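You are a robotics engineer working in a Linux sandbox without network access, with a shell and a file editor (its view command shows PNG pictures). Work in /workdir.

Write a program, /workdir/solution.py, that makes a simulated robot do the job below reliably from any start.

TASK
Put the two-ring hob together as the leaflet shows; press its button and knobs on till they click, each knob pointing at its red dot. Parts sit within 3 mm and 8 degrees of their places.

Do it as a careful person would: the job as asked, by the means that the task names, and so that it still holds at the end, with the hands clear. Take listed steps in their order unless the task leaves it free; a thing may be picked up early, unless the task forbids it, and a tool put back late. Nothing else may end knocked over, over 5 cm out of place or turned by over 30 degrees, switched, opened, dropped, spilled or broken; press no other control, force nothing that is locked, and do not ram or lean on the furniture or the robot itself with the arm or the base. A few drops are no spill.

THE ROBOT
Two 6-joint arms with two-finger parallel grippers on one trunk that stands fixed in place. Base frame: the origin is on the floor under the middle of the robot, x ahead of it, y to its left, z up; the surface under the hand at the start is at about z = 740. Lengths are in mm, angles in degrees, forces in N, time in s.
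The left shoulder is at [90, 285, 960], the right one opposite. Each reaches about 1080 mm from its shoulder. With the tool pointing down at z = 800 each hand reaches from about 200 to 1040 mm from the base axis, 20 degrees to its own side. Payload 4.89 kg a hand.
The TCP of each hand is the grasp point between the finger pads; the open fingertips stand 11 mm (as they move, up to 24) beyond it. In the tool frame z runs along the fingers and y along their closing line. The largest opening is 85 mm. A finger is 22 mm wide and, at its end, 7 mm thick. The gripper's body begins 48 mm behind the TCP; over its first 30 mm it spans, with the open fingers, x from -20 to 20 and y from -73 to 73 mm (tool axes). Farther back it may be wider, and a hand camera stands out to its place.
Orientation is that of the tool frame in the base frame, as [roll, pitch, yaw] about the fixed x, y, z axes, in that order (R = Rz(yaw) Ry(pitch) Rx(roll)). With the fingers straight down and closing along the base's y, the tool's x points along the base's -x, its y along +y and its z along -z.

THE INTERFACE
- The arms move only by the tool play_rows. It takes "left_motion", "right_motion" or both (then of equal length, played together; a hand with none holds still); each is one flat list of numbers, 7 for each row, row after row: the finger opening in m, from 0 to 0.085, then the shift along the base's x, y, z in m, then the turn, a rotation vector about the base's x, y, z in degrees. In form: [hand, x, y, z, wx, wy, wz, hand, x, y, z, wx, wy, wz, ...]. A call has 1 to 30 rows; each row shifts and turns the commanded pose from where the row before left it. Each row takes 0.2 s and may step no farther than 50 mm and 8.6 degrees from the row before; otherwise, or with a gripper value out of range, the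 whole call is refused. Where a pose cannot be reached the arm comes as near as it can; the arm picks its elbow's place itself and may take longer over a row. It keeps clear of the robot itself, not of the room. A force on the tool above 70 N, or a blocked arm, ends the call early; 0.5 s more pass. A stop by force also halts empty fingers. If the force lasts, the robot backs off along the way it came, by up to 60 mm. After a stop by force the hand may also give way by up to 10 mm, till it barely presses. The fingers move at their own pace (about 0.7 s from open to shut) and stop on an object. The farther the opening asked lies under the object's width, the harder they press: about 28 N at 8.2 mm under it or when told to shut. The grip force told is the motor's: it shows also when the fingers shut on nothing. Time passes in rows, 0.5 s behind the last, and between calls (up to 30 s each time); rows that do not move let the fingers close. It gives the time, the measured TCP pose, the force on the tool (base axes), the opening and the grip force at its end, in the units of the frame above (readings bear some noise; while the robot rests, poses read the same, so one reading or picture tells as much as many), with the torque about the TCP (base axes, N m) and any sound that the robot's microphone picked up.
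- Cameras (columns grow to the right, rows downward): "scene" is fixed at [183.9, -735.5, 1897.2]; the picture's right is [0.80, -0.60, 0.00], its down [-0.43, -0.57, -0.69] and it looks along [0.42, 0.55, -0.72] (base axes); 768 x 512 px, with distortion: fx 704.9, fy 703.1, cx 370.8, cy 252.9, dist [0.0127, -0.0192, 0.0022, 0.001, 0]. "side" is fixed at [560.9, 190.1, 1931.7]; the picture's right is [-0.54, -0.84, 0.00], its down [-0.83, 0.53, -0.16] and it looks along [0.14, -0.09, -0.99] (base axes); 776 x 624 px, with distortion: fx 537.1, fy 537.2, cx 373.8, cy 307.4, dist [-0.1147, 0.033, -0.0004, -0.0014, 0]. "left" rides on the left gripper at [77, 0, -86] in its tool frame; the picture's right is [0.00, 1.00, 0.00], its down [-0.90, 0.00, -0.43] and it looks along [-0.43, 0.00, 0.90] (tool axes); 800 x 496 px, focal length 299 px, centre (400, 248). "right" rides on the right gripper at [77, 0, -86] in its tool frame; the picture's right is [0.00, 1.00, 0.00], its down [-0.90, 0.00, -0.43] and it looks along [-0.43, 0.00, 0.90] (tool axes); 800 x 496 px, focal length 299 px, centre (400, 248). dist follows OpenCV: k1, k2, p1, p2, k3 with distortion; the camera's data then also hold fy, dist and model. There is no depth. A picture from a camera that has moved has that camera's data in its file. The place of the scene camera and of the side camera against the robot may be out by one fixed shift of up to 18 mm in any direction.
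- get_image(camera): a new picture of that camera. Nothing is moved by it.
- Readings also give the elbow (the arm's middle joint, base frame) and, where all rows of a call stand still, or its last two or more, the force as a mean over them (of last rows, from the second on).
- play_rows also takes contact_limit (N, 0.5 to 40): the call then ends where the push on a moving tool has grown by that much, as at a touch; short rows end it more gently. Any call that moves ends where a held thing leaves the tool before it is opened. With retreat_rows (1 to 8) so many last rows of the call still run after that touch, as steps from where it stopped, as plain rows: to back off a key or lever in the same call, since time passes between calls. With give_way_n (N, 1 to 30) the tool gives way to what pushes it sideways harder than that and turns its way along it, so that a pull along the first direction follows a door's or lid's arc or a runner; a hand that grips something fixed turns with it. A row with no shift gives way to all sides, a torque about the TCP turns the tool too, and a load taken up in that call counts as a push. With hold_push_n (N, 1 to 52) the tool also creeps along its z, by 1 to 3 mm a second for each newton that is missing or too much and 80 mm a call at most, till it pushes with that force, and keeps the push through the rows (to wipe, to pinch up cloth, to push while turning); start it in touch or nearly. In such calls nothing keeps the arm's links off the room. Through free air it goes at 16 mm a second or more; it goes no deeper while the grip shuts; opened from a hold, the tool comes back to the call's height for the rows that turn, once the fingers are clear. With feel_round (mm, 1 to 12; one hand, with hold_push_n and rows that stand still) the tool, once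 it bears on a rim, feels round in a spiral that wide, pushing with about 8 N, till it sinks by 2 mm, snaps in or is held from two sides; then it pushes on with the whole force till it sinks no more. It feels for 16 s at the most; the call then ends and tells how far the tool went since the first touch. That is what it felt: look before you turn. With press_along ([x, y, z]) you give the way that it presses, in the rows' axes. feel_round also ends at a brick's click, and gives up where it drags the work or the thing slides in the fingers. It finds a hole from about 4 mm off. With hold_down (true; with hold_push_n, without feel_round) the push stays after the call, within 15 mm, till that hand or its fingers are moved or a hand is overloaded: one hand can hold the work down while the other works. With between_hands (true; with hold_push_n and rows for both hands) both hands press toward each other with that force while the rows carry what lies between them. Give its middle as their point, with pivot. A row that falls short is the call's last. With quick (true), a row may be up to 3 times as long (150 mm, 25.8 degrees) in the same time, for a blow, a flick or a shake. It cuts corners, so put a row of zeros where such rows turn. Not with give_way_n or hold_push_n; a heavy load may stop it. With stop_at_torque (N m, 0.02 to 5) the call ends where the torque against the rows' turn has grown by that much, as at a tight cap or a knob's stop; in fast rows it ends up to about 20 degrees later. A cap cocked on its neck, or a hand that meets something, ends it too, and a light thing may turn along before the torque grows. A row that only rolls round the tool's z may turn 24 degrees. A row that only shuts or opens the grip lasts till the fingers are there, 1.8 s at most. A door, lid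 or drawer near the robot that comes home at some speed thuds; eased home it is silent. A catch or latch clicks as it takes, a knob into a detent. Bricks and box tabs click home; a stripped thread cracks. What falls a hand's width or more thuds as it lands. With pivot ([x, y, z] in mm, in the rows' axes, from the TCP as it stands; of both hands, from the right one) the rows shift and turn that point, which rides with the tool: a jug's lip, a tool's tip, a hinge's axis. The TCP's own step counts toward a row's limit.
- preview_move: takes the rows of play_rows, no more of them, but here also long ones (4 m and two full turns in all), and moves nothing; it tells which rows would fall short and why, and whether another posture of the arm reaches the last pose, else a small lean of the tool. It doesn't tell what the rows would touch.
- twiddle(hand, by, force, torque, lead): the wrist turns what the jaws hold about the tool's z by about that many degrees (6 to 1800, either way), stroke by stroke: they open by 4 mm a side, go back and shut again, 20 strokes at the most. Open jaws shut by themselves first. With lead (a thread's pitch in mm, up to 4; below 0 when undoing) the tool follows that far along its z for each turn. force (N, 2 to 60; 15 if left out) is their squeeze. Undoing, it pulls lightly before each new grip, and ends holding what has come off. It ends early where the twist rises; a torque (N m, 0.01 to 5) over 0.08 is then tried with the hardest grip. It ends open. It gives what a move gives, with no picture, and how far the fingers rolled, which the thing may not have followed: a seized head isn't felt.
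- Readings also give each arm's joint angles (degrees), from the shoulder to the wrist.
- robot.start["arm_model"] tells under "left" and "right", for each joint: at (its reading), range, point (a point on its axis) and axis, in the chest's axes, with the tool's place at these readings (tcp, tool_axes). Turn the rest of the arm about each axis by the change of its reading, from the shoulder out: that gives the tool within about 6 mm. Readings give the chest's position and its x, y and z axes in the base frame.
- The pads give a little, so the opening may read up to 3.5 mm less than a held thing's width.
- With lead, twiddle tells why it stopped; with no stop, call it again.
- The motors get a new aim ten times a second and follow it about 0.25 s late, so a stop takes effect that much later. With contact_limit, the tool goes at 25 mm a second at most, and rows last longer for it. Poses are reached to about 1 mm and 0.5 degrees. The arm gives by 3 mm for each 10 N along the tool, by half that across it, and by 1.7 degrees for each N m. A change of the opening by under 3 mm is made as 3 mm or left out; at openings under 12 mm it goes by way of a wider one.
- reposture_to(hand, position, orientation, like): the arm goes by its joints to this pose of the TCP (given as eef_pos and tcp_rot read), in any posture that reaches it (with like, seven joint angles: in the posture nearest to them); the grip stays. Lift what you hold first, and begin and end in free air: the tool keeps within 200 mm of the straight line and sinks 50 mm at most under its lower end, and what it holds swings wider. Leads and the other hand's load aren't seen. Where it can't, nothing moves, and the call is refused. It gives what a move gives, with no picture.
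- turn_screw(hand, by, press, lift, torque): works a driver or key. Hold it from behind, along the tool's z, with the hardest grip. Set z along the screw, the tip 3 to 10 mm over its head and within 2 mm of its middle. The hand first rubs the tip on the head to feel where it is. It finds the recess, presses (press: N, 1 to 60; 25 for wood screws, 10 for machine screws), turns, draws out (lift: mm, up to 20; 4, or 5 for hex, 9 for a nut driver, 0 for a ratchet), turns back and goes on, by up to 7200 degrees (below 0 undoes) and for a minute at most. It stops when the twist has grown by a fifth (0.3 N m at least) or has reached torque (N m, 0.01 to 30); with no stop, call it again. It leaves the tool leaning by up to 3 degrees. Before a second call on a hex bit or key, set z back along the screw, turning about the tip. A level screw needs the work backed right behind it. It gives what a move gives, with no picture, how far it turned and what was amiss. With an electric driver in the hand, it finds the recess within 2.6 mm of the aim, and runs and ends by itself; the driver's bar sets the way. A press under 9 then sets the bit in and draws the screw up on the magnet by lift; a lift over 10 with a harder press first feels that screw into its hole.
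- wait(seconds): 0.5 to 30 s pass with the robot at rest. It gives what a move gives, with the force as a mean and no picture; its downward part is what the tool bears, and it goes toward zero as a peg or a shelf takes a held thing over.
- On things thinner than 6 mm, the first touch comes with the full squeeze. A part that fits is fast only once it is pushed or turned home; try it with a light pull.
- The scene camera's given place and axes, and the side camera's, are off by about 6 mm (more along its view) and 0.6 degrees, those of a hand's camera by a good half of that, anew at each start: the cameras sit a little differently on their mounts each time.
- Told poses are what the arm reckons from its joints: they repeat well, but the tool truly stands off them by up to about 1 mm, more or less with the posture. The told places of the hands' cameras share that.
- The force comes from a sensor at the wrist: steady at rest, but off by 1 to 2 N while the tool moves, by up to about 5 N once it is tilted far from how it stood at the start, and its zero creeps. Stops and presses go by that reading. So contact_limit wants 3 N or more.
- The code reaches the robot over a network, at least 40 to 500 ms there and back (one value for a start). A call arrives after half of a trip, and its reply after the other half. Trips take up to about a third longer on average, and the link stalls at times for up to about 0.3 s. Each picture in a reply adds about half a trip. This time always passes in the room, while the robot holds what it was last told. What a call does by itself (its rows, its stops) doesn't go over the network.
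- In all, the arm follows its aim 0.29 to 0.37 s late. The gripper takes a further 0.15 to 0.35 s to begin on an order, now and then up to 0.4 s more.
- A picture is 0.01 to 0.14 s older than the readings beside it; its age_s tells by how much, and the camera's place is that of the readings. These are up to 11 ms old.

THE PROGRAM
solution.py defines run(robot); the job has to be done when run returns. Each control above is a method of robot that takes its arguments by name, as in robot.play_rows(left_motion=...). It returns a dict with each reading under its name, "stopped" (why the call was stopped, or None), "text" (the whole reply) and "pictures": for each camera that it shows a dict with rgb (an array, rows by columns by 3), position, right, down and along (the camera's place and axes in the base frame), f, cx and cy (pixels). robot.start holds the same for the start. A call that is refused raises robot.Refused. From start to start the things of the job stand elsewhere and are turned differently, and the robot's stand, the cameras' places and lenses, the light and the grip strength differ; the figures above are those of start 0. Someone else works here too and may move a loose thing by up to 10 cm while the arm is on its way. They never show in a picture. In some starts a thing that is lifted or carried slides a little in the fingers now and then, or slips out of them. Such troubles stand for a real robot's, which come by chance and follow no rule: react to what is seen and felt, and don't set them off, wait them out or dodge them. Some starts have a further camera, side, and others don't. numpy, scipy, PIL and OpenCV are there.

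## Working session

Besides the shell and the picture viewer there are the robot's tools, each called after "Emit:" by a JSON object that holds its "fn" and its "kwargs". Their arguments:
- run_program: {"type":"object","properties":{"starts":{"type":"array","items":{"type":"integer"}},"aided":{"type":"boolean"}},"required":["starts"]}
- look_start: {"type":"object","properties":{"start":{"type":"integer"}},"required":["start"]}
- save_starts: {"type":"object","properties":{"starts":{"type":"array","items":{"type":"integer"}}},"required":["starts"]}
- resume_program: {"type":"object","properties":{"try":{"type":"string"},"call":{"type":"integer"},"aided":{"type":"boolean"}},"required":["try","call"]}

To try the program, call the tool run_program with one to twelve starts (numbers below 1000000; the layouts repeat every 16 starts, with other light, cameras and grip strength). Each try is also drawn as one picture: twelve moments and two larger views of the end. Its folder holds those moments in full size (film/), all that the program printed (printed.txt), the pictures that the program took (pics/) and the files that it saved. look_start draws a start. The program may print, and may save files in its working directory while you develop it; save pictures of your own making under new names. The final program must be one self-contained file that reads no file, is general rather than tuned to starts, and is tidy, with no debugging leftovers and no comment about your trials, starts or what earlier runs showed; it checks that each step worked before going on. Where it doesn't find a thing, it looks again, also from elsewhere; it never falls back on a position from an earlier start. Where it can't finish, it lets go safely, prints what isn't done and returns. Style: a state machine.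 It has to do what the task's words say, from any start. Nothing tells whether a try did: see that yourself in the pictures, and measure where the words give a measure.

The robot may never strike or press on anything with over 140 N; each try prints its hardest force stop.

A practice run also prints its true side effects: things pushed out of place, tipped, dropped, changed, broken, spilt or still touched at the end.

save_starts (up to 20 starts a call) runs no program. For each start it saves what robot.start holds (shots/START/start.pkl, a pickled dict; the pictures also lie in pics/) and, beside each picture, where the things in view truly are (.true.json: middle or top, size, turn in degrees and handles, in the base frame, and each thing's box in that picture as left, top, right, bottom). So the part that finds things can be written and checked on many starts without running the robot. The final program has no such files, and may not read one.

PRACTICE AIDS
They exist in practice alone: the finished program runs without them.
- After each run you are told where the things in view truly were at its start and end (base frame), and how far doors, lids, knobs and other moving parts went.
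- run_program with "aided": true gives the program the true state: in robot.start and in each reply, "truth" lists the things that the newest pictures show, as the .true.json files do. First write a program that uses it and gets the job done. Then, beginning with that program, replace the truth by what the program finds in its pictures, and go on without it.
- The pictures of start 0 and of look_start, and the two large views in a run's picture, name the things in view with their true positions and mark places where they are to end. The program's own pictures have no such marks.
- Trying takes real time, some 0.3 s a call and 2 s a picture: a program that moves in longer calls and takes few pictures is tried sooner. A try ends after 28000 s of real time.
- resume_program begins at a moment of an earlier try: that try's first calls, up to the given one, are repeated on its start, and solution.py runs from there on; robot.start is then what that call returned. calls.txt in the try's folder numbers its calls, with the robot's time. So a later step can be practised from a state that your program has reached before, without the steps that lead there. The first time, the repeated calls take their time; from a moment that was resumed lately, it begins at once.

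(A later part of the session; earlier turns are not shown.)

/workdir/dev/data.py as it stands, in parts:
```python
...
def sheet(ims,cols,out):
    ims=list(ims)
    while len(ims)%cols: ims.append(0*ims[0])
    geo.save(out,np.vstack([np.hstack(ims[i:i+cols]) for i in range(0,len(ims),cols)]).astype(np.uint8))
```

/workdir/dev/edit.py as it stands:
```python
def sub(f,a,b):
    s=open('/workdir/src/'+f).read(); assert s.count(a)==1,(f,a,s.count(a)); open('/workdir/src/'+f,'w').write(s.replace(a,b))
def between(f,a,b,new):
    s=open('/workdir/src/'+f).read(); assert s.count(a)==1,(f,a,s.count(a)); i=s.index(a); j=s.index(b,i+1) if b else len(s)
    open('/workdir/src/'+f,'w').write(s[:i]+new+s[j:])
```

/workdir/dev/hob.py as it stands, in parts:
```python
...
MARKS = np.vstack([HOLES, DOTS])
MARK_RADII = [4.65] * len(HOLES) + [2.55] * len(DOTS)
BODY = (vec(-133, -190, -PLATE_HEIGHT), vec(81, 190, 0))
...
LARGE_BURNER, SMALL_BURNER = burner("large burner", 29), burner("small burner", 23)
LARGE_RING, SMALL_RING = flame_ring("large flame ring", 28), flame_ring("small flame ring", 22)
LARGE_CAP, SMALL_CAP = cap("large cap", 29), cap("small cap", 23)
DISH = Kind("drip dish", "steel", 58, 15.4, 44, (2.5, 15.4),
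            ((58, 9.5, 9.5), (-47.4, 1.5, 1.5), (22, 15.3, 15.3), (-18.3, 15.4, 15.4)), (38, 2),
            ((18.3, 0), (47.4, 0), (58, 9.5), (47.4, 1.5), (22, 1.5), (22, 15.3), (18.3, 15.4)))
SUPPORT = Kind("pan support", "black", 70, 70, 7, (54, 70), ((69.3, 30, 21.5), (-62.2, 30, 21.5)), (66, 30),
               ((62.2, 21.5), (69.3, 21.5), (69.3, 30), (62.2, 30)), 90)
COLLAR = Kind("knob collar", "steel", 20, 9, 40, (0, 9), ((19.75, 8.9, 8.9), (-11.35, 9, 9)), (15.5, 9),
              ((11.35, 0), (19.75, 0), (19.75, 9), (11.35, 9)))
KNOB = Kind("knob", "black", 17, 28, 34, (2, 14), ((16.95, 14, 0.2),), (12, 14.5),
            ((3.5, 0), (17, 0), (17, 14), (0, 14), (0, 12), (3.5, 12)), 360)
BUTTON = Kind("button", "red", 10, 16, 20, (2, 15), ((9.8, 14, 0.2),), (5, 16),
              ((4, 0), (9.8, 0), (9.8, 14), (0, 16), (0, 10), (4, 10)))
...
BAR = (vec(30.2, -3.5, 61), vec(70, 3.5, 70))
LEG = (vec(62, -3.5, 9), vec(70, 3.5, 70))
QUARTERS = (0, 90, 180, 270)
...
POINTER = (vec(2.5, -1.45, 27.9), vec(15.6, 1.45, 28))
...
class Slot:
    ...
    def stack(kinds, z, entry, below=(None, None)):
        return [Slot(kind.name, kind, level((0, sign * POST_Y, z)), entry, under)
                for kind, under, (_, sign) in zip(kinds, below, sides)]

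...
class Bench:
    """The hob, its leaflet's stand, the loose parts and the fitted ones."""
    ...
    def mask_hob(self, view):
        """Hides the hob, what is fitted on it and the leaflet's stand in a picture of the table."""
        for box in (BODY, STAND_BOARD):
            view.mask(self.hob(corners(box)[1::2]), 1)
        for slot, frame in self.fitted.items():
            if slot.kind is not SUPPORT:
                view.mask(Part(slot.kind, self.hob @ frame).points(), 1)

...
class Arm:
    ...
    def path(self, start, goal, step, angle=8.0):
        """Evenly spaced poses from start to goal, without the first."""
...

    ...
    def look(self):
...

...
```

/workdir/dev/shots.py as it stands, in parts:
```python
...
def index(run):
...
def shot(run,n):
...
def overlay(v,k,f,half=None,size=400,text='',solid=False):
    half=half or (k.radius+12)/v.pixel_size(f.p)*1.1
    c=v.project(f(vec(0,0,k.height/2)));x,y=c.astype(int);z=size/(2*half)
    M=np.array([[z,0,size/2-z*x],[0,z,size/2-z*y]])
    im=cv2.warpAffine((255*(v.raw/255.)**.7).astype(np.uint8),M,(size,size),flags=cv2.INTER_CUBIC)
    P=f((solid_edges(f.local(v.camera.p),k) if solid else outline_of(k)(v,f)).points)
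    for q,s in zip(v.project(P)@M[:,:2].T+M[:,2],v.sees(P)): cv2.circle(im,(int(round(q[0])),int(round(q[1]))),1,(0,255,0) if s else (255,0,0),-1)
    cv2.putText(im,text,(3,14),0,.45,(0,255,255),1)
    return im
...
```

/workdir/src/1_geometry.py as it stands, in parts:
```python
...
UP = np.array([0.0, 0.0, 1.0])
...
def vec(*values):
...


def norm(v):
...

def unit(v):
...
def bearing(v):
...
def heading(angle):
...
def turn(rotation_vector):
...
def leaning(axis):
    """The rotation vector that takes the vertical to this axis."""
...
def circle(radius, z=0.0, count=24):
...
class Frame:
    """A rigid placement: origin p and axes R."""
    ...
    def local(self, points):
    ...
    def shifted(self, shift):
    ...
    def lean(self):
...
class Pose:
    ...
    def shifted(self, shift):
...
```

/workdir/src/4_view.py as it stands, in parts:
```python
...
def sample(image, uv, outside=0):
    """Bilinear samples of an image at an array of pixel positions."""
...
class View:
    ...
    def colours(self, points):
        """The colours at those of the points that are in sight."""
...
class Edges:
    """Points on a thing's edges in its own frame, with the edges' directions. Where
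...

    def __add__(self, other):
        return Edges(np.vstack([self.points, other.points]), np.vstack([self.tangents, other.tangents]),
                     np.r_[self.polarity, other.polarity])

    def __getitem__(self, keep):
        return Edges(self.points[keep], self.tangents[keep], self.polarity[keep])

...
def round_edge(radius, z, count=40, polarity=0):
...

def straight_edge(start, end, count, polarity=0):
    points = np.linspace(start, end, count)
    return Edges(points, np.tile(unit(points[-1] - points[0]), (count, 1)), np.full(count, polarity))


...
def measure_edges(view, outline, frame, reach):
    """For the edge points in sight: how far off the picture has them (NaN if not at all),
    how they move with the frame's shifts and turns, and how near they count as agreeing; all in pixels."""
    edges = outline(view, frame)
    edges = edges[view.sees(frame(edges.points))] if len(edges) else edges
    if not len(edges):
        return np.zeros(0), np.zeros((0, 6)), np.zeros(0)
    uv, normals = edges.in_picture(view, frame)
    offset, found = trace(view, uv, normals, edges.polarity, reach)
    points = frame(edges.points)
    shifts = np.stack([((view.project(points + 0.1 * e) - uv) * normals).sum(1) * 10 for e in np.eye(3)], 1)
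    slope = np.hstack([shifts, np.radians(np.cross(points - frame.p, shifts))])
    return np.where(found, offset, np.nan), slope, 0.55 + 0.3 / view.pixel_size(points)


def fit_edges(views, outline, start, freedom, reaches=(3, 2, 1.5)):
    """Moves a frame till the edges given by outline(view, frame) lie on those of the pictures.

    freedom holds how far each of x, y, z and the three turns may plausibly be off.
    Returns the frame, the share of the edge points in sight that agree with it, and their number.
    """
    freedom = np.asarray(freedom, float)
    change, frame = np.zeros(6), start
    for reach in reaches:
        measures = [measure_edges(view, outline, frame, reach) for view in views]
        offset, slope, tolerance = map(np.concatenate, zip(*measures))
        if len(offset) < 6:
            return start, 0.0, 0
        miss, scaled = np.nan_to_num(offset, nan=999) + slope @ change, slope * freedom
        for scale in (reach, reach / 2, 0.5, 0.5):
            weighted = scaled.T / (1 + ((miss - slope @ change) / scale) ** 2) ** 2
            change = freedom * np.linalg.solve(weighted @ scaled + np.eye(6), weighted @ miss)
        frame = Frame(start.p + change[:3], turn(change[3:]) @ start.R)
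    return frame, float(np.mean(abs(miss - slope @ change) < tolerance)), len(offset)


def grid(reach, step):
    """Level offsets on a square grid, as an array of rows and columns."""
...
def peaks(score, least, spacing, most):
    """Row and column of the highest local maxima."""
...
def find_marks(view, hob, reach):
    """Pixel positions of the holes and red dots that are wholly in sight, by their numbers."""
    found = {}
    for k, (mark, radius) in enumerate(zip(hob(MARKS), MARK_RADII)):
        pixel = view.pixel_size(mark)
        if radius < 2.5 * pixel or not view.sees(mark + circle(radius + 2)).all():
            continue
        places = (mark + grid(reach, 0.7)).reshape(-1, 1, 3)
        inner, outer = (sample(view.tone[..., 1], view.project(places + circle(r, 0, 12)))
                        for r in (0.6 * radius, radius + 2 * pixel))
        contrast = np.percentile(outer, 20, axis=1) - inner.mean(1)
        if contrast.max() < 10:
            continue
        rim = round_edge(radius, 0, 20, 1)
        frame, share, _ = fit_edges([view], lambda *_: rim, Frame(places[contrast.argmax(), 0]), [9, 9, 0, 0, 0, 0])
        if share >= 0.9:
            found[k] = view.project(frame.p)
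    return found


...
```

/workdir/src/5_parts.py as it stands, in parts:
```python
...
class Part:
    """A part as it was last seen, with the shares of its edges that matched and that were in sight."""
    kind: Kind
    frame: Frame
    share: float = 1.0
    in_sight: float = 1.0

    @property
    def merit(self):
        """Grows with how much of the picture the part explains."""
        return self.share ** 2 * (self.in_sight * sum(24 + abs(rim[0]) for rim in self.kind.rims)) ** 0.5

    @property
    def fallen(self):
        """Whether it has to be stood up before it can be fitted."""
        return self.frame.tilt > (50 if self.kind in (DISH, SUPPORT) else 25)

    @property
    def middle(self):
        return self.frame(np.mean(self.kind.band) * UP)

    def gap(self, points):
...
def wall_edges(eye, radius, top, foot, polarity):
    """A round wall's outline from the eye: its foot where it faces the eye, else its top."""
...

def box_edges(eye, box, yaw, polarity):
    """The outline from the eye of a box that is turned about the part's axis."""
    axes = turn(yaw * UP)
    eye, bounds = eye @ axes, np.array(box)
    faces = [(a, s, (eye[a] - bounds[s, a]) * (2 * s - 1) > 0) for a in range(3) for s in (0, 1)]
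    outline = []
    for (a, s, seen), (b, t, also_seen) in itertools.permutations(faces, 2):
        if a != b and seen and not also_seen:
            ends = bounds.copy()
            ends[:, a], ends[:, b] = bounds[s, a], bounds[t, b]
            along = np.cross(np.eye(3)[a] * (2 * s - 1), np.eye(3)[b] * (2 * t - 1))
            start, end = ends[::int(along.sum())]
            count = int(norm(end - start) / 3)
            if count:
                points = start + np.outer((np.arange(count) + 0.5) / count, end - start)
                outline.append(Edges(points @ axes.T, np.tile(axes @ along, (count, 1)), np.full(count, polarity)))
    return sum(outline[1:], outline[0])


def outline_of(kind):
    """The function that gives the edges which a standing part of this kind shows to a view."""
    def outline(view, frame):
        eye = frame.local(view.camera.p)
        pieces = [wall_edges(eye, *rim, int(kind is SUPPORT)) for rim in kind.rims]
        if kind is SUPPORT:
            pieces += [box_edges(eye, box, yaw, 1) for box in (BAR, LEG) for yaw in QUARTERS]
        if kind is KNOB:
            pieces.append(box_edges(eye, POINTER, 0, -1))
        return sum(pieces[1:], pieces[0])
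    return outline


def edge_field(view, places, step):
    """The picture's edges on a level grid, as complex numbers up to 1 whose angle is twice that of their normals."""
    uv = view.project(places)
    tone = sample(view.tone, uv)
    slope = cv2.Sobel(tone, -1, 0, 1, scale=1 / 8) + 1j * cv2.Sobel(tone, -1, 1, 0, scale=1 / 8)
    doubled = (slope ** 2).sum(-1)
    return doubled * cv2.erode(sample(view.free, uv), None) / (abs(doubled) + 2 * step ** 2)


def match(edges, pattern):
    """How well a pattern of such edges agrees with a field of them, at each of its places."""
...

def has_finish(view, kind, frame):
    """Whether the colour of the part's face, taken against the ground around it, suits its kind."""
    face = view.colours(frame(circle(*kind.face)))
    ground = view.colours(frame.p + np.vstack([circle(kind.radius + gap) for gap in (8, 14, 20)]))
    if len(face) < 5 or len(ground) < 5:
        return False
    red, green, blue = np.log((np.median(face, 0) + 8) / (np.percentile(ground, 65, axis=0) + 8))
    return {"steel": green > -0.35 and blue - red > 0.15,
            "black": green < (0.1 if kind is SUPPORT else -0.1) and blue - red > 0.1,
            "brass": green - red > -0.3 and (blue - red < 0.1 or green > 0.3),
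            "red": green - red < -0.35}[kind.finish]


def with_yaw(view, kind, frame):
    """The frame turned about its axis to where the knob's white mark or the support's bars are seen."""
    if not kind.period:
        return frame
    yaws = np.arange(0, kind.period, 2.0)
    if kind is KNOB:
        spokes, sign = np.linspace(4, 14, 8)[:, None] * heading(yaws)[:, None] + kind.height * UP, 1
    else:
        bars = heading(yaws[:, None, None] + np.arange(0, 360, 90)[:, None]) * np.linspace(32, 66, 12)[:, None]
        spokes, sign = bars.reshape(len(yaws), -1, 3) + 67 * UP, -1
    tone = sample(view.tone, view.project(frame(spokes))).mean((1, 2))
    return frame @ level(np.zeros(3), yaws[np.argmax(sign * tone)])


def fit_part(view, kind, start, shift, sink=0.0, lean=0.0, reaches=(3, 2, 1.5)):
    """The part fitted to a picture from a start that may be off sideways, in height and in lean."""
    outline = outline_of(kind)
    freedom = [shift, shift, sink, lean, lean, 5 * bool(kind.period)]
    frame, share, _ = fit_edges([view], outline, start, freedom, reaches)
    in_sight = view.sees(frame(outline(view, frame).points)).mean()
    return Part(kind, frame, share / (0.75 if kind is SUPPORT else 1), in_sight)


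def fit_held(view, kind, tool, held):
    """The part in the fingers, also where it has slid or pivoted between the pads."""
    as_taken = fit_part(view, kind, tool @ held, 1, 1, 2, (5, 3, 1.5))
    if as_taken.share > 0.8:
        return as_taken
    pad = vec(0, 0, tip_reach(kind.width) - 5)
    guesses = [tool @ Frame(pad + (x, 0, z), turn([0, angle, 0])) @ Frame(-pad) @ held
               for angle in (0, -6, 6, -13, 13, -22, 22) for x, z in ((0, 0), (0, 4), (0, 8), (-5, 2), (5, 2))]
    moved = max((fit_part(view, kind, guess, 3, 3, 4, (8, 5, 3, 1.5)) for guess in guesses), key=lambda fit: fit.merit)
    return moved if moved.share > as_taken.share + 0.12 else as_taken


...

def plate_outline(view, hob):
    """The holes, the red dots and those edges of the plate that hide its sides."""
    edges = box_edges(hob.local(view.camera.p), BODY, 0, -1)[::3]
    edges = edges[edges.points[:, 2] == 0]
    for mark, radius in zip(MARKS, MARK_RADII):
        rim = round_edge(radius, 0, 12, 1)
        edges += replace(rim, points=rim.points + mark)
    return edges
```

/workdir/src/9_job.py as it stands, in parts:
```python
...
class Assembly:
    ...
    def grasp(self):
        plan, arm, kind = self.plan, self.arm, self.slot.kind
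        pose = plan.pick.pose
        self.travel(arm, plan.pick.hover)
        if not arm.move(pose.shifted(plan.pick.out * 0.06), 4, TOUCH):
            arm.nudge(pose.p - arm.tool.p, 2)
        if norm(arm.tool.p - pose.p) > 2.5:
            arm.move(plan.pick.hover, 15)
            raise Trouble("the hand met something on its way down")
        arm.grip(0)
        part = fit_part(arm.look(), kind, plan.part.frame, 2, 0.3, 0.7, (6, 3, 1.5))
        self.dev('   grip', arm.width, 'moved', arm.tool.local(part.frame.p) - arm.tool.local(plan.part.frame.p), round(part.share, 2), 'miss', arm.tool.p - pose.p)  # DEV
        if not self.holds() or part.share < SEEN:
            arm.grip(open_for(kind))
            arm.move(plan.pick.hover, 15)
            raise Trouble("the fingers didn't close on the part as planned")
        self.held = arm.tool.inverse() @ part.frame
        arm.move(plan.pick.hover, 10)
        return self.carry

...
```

View /workdir/v/a.png

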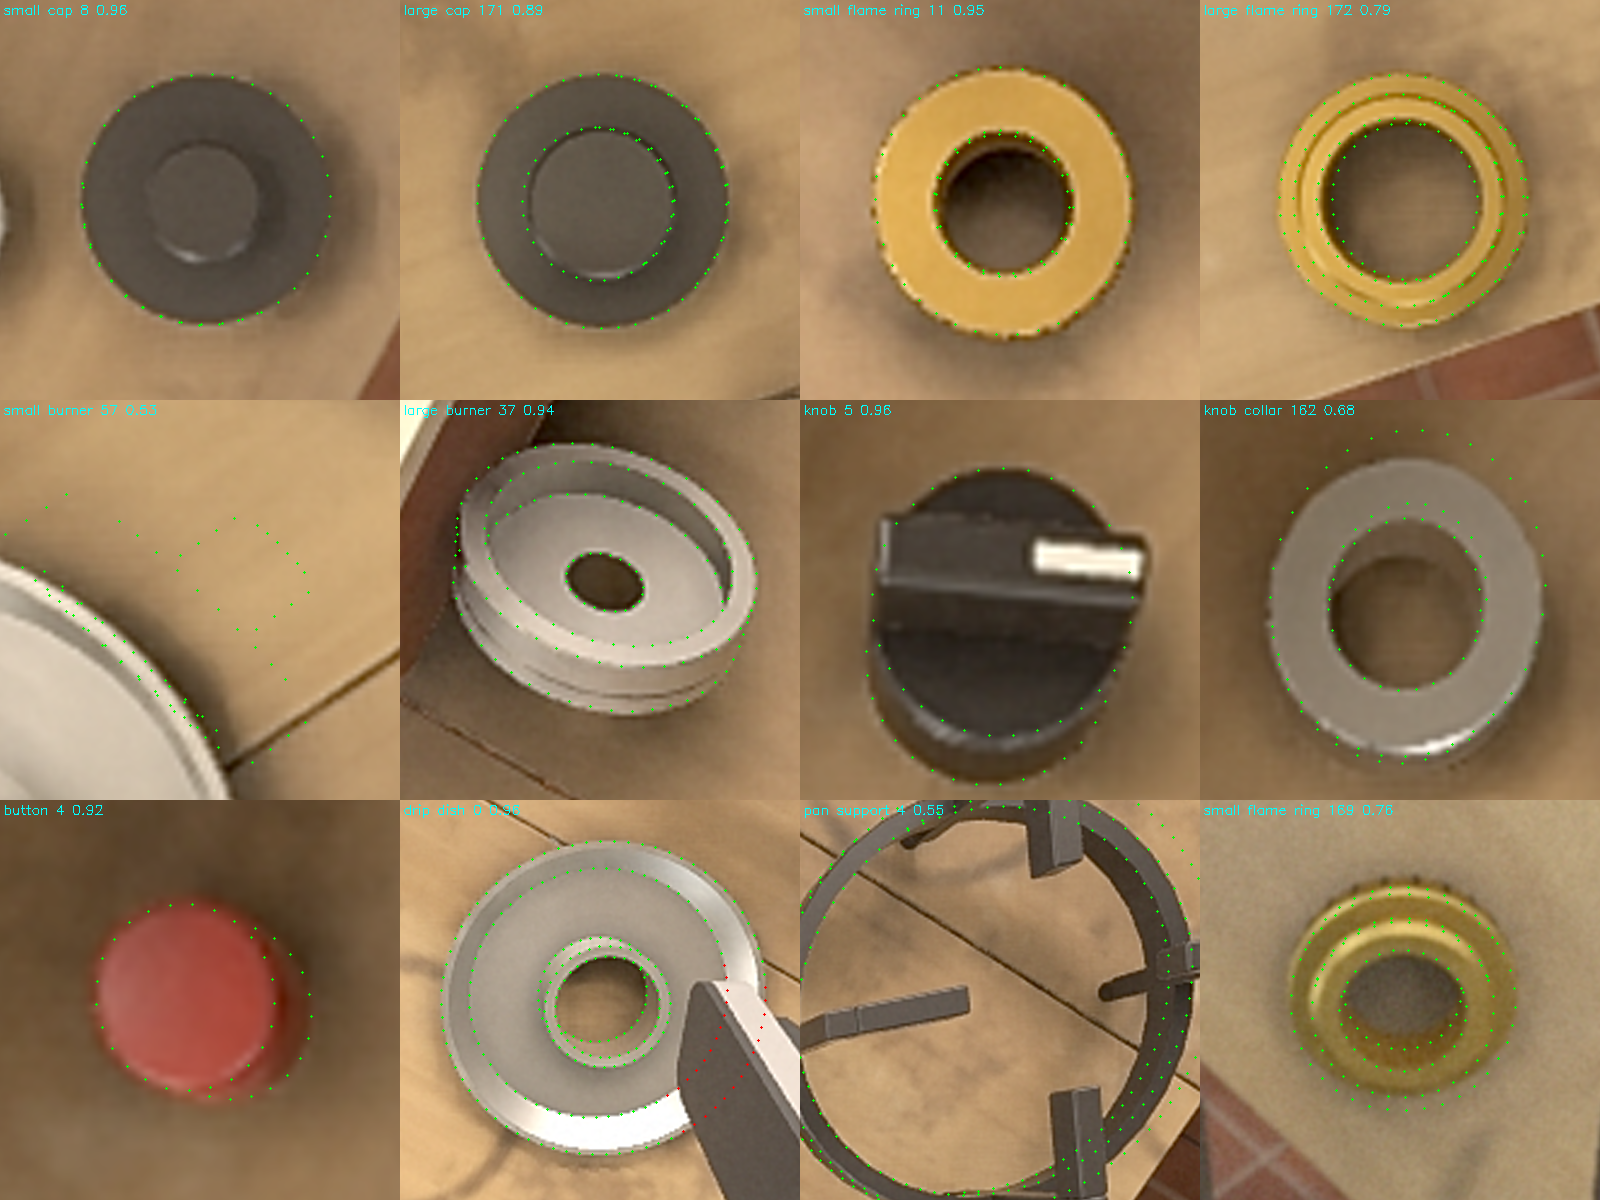

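```bash
cd /workdir && python3 - <<'E'
import sys; sys.path.insert(0,'dev')
from edit import *
sub('4_view.py','    edges = outline(view, frame)\n','    edges = outline(frame.local(view.camera.p))\n')
sub('4_view.py','''    """Moves a frame till the edges given by outline(view, frame) lie on those of the pictures.

    freedom holds''','''    """Moves a frame till a thing's edges lie on those of the pictures.

    outline gives the edges for an eye in the thing's frame. freedom holds''')
sub('4_view.py','''outline gives the edges for an eye in the thing's frame. freedom holds how far each of x, y, z and the three turns may plausibly be off.
''','''outline gives the edges for an eye in the thing's frame.
    freedom holds how far each of x, y, z and the three turns may plausibly be off.
''')
sub('4_view.py','lambda *_: rim','lambda eye: rim')
sub('4_view.py','''def straight_edge(start, end, count, polarity=0):
    points = np.linspace(start, end, count)
    return Edges(points, np.tile(unit(points[-1] - points[0]), (count, 1)), np.full(count, polarity))
''','''def straight_edge(start, end, spacing, polarity=0):
    count = int(norm(end - start) / spacing)
    points = start + np.outer((np.arange(count) + 0.5) / max(count, 1), end - start)
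    return Edges(points, np.tile(unit(end - start), (count, 1)), np.full(count, polarity))


def joined(pieces):
    return Edges(*map(np.concatenate, zip(*((edges.points, edges.tangents, edges.polarity) for edges in pieces))))
''')
between('4_view.py','    def __add__(','    def __getitem__','')
between('5_parts.py','def box_edges(','def edge_field(','''def box_edges(eye, box, yaw, polarity):
    """The outline from the eye of a box that is turned about the part's axis."""
    axes = turn(yaw * UP)
    eye, bounds = eye @ axes, np.array(box)
    faces = [(a, s, (eye[a] - bounds[s, a]) * (2 * s - 1) > 0) for a in range(3) for s in (0, 1)]
    outline = []
    for (a, s, seen), (b, t, also_seen) in itertools.permutations(faces, 2):
        if a != b and seen and not also_seen:
            ends = bounds.copy()
            ends[:, a], ends[:, b] = bounds[s, a], bounds[t, b]
            along = np.cross(np.eye(3)[a] * (2 * s - 1), np.eye(3)[b] * (2 * t - 1))
            outline.append(straight_edge(*ends[::int(along.sum())] @ axes.T, 3, polarity))
    return joined(outline)


def plate_edges(eye):
    """The hob's holes, its red dots and those edges of its plate that hide its sides."""
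    border = box_edges(eye, BODY, 0, -1)[::3]
    rims = [round_edge(radius, 0, 12, 1) for radius in MARK_RADII]
    return joined([border[border.points[:, 2] == 0]]
                  + [replace(rim, points=rim.points + mark) for rim, mark in zip(rims, MARKS)])


def standing_edges(kind, eye):
    """The edges that a standing part shows most plainly to an eye above it."""
    pieces = [wall_edges(eye, *rim, int(kind is SUPPORT)) for rim in kind.rims]
    if kind is SUPPORT:
        pieces += [box_edges(eye, box, yaw, 1) for box in (BAR, LEG) for yaw in QUARTERS]
    if kind is KNOB:
        pieces.append(box_edges(eye, POINTER, 0, -1))
    return joined(pieces)


@functools.lru_cache(None)
def section_picture(kind):
    """The inside of a part's section, at four pixels to the millimetre."""
    return cv2.erode(cv2.fillPoly(np.zeros((160, 300), np.uint8), [np.int32(4 * np.array(kind.section)) + 4], 1), None)


def solid_edges(kind, eye):
    """All edges of a part's round body that are open to an eye on any side, evenly spaced as the eye sees them."""
    pieces = [round_edge(radius, z, int(3 * radius)) for radius, z in kind.section if radius]
    for (radius, low), (other, high) in zip(kind.section, kind.section[1:]):
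        if radius == other and high > low and radius < norm(eye[:2]):
            grazed = np.degrees(np.arccos(radius / norm(eye[:2])))
            pieces += [straight_edge(foot + low * UP, foot + high * UP, 2)
                       for foot in radius * heading(bearing(eye) + vec(grazed, -grazed))]
    edges = joined(pieces)
    sight = unit(eye - edges.points)
    rays = edges.points + np.arange(1.0, 2 * kind.radius, 1.5)[:, None, None] * sight
    inside = sample(section_picture(kind), 4 * np.stack([norm(rays[..., :2]), rays[..., 2]], -1) + 4)
    is_open = ~inside.any(0) & (abs((edges.tangents * sight).sum(1)) < 0.8)
    cells = np.round((sight[is_open] @ turn(leaning(unit(eye))))[:, :2] * norm(eye) / 3) @ (1, 1000)
    return edges[is_open][np.unique(cells, return_index=True)[1]]


''')
between('5_parts.py','def has_finish(','def with_yaw(','''def has_finish(view, kind, frame, strict=True):
    """Whether the colour of the part's face, taken against the ground around it, suits its kind.

    Only a part that stands level on the table can strictly be told from the wood: steel mirrors what is near.
    """
    face = view.colours(frame(circle(*kind.face)))
    ground = view.colours(frame.p + np.vstack([circle(kind.radius + gap) for gap in (8, 14, 20)]))
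    if len(face) < 5 or len(ground) < 5:
        return False
    red, green, blue = np.log((np.median(face, 0) + 8) / (np.percentile(ground, 65, axis=0) + 8))
    return {"steel": green > -0.35 and blue - red > 0.15 or not strict,
            "black": green < (0.1 if kind is SUPPORT else -0.1) and (blue - red > 0.1 or not strict),
            "brass": green - red > -0.3 and (blue - red < 0.1 or green > 0.3),
            "red": green - red < -0.35}[kind.finish]


''')
between('5_parts.py','def fit_part(','def fit_held(','''def fit_part(views, kind, start, shift, sink=0.0, lean=0.0, reaches=(3, 2, 1.5), solid=False):
    """The part fitted to pictures from a start that may be off sideways, in height and in lean."""
    solid = solid or Part(kind, start).fallen
    outline = functools.partial(solid_edges if solid else standing_edges, kind)
    freedom = [shift, shift, sink, lean, lean, lean if solid else 5 * bool(kind.period)]
    frame, share, count = fit_edges(views, outline, start, freedom, reaches)
    total = sum(len(outline(frame.local(view.camera.p))) for view in views)
    return Part(kind, frame, share / (0.75 if kind is SUPPORT else 1), count / total, count)


def fit_nearby(view, part, loosely):
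    """The part fitted afresh to a picture that shows it within a few millimetres of its known place."""
    def fit_from(shift):
        return fit_part([view], part.kind, part.frame.shifted(shift), 3, loosely, loosely, (6, 3, 1.5))

    first = fit_from(0)
    return first if first.share > 0.8 else max([first, *map(fit_from, circle(2.5, 0, 6))], key=lambda fit: fit.share)


''')
s=open('src/5_parts.py').read()
s=s.replace('fit_part(view, ','fit_part([view], ')
s=s[:s.index('def plate_outline(')]
s=s.replace('''    in_sight: float = 1.0

''','''    in_sight: float = 1.0
    count: int = 0

''').replace('''"""A part as it was last seen, with the shares of its edges that matched and that were in sight."""''','''"""A part as it was last seen: the shares of its edge points that matched and were in sight, and their count."""''')
s=s.replace('''    @property
    def fallen(self):''','''    @property
    def evidence(self):
        """By how much its matching edges outweigh the others; for choosing between ways in which it may lie."""
        return self.count * (self.share - 0.55)

    @property
    def fallen(self):''')
open('src/5_parts.py','w').write(s)
open('src/5_tumbled.py','w').write('''# ---------------------------------------------------------------- finding a part that may lie any way up

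def turned_over(part):
    """The part's frame the other way up, with the faces for the fingers in the same place."""
    return part.frame @ Frame(sum(part.kind.band) * UP, turn([180, 0, 0]))


def resting(kind, axes, eye, spot):
    """The frame of a part with these axes that rests at the spot's height, with its middle in line from eye to spot."""
    part = Part(kind, Frame(np.zeros(3), axes))
    rise = part.middle[2] - part.points()[:, 2].min()
    return Frame(spot + (eye - spot) * rise / (eye - spot)[2] - part.middle, axes)


def attitudes(kind, height, step):
    """Ways in which a part may lie under an eye at that height: its axes, and the pattern of its edges."""
    eye, size = height * UP, int((1.3 * kind.radius + kind.height) / step)
    for tilt in range(0, 49 if kind is SUPPORT else 181, 12):
        frame = resting(kind, turn([0, tilt, 0]), eye, np.zeros(3))
        edges = solid_edges(kind, frame.local(eye))
        points, tangents = frame(edges.points), edges.tangents @ frame.R.T
        count = 1 + int(30 * np.sin(np.radians(tilt)))
        for yaw in np.arange(count) * 360 / count:
            axes = turn(yaw * UP)
            cells = np.round((points @ axes.T)[:, :2] / (1 - points[:, 2:] / height) / step).astype(int) + size
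            pattern = np.zeros((2 * size + 1, 2 * size + 1), complex)
            np.add.at(pattern, tuple(cells.clip(0, 2 * size).T), -np.exp(2j * np.radians(bearing(tangents) + yaw)))
            yield axes @ frame.R, pattern / len(edges) ** 0.5


def find_tumbled(view, kind, centre, reach):
    """Fits of a part that rests any way up within reach of centre, at about its height; the likeliest first."""
    step, eye = 1.4, view.camera.p
    places = centre + grid(reach + 1.3 * kind.radius, step)
    edges = edge_field(view, places, step)
    edges = cv2.GaussianBlur(edges.real, (0, 0), 0.8) + 1j * cv2.GaussianBlur(edges.imag, (0, 0), 0.8)
    within = norm(places - centre) < reach
    guesses = []
    for axes, pattern in attitudes(kind, (eye - centre)[2], step):
        score = match(edges, pattern) * within
        guesses += [(score[peak], places[peak], axes) for peak in peaks(score, 0.3, 15, 5)]
    spots, fits = np.zeros((0, 3)), []
    for _, spot, axes in sorted(guesses, key=lambda guess: -guess[0]):
        if len(fits) < 100 and np.sum(norm(spots - spot) < 15) < 10:
            start = resting(kind, turn(leaning(unit(eye - spot))) @ axes, eye, spot)
            spots = np.vstack([spots, spot])
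            fits.append(fit_part([view], kind, start, 4, 5, 10, (5, 3, 2, 1.5), solid=True))
    return sorted((fit for fit in fits if has_finish(view, kind, fit.frame, False)), key=lambda fit: -fit.evidence)


def make_out(views, guess):
    """How a part lies, from close pictures of it from several sides."""
    kind = guess.kind
    spot = np.r_[guess.middle[:2], guess.points()[:, 2].min()]
    singles = [guess] + [fit for view in views for fit in find_tumbled(view, kind, spot, 30)[:6]]
    starts = [fit.frame for fit in singles] + [turned_over(fit) for fit in singles if kind is not SUPPORT]
    fits = [fit_part(views, kind, start, 4, 4, 8, (8, 5, 3, 2, 1.5), solid=True) for start in starts]
    return max(fits, key=lambda fit: fit.evidence)


''')
s=open('src/9_job.py').read().replace('fit_part(view, ','fit_part([view], ').replace('fit_part(arm.look(), ','fit_part([arm.look()], ').replace('plate_outline','plate_edges')
open('src/9_job.py','w').write(s)
s=open('dev/shots.py').read().replace("(solid_edges(f.local(v.camera.p),k) if solid else outline_of(k)(v,f))","(solid_edges if solid else standing_edges)(k,f.local(v.camera.p))")
open('dev/shots.py','w').write(s)
E
./build.sh && cat > dev/t21.py <<'E'
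from shots import *
import time
cases=[('013_start14',k,n,p) for k,n,p in ((SMALL_CAP,74,(544,-96)),(LARGE_CAP,100,(715,357)),(SMALL_RING,128,(596,-167)),(LARGE_RING,157,(537,404)),(SMALL_BURNER,184,(629,199)),(LARGE_BURNER,213,(693,-211)),(KNOB,240,(551,70)),(COLLAR,267,(548,46)),(BUTTON,267,(609,73)),(DISH,213,(615,-370)),(SUPPORT,213,(780,-384)))]
ims=[]
for run,k,n,p in cases:
    v=shot(run,n);d=v.camera.R[:,2];c=v.camera.p+d*(752-v.camera.p[2])/d[2];c[2]=740
    Bench(v.hob).mask_hob(v)
    t=time.time();F=find_tumbled(v,k,c,200)
    print(k.name,p,'%.1fs'%(time.time()-t))
    seen=[]
    for q in F:
        if len(seen)<4 and all(norm(q.middle-o.middle)>15 for o in seen): seen.append(q);print('    ',q.middle.round(),round(q.frame.tilt),round(q.share,2),round(q.evidence,1))
    q=min(seen,key=lambda q:norm(q.middle[:2]-p));V=[v,shot(run,n+3),shot(run,n+6)]
    for w in V: Bench(v.hob).mask_hob(w)
    t=time.time();q=make_out(V,q);o=fit_part(V,k,turned_over(q),4,4,8,(8,5,3,2,1.5),solid=True)
    print('  ->',q.middle.round(1),round(q.frame.tilt),round(q.share,2),round(q.evidence,1),'low',q.points()[:,2].min().round(1),'other',round(o.evidence,1),'%.1fs'%(time.time()-t))
    ims.append(overlay(V[1],k,q.frame,size=400,solid=True,text=f'{k.name} {q.frame.tilt:.0f} {q.share:.2f}'))
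sheet(ims,4,'/workdir/v/a.png')
E
cd dev && python3 t21.py
```

```text
small cap (544, -96) 5.4s
     [544. -96. 748.] 10 0.95 24.4
     [656.  39. 762.] 112 0.85 12.0
     [656.  13. 762.] 112 0.78 9.0
     [656. -30. 763.] 113 0.78 9.0
  -> [543.7 -95.8 745.3] 177 0.92 81.9 low 739.3 other 58.7 4.1s
large cap (715, 357) 6.2s
     [715. 358. 749.] 170 0.94 42.9
     [664. 260. 743.] 178 0.7 17.5
     [665. 262. 759.] 142 0.68 14.1
     [800. 490. 767.] 113 0.68 7.9
  -> [714.6 357.9 745.3] 179 0.91 108.3 low 739.3 other 91.6 4.8s
small flame ring (596, -167) 5.5s
     [ 597. -167.  750.] 10 0.95 33.8
     [ 492. -170.  764.] 103 0.76 11.3
     [ 615. -365.  755.] 157 0.62 8.4
     [ 600. -405.  762.] 122 0.68 5.5
  -> [ 596.7 -167.3  749.4] 0 0.91 100.1 low 740.1 other 0.4 4.3s
large flame ring (537, 404) 6.1s
     [537. 405. 744.] 178 0.81 43.7
     [464. 292. 765.] 102 0.72 11.6
     [603. 462. 767.] 107 0.6 3.6
     [682. 359. 758.] 151 0.5 -5.6
  -> [536.9 404.7 744.3] 179 0.88 165.8 low 739.1 other 76.3 5.4s
small burner (629, 199) 3.3s
     [630. 195. 760.] 44 0.82 29.5
     [502. 409. 766.] 72 0.77 10.6
     [503. 211. 768.] 71 0.75 9.6
     [535. 398. 759.] 46 0.64 8.6
  -> [630.5 194.9 759.5] 44 0.75 58.2 low 739.8 other -2.1 5.5s
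large burner (693, -211) 3.8s
     [ 697. -210.  762.] 37 0.96 69.6
     [ 649. -364.  765.] 121 0.55 0.1
     [ 593. -381.  766.] 88 0.54 -0.8
     [ 615. -368.  755.] 31 0.53 -2.9
  -> [ 697.2 -210.7  762.6] 37 0.91 165.3 low 740.3 other 26.2 6.8s
knob (551, 70) 2.7s
     [584.   9. 748.] 6 0.89 18.3
     [551.  70. 747.] 6 0.91 15.8
     [472.  34. 760.] 84 0.86 8.6
     [473. 110. 764.] 107 0.83 8.0
  -> [551.7  70.1 747.6] 4 0.88 51.6 low 738.4 other 39.5 3.5s
knob collar (548, 46) 4.2s
     [593. -66. 746.] 179 0.9 31.0
     [548.  46. 760.] 74 0.94 19.1
     [661.  35. 758.] 57 0.78 10.7
     [459.  29. 762.] 110 0.84 8.9
  -> [547.7  46.1 759.5] 106 0.9 55.6 low 739.3 other 52.0 3.6s
button (609, 73) 3.5s
     [609.  74. 747.] 6 0.82 8.8
  -> [609.1  74.1 748.5] 1 0.94 38.6 low 739.8 other 31.7 2.8s
drip dish (615, -370) 5.3s
     [ 616. -370.  748.] 0 0.95 118.2
     [ 537. -359.  793.] 113 0.58 3.4
     [ 477. -314.  791.] 57 0.53 -2.0
     [ 727. -187.  793.] 63 0.53 -2.9
  -> [ 615.9 -370.7  748.5] 0 0.94 282.6 low 739.4 other 23.2 11.5s
pan support (780, -384) 3.3s
     [ 591. -338.  820.] 51 0.53 -7.4
     [ 585. -352.  818.] 48 0.5 -16.1
     [ 723. -367.  821.] 63 0.51 -16.1
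     [ 664. -340.  827.] 61 0.43 -38.2
  -> [ 723.  -363.9  821. ] 64 0.45 -69.4 low 739.4 other -147.5 7.0s
```

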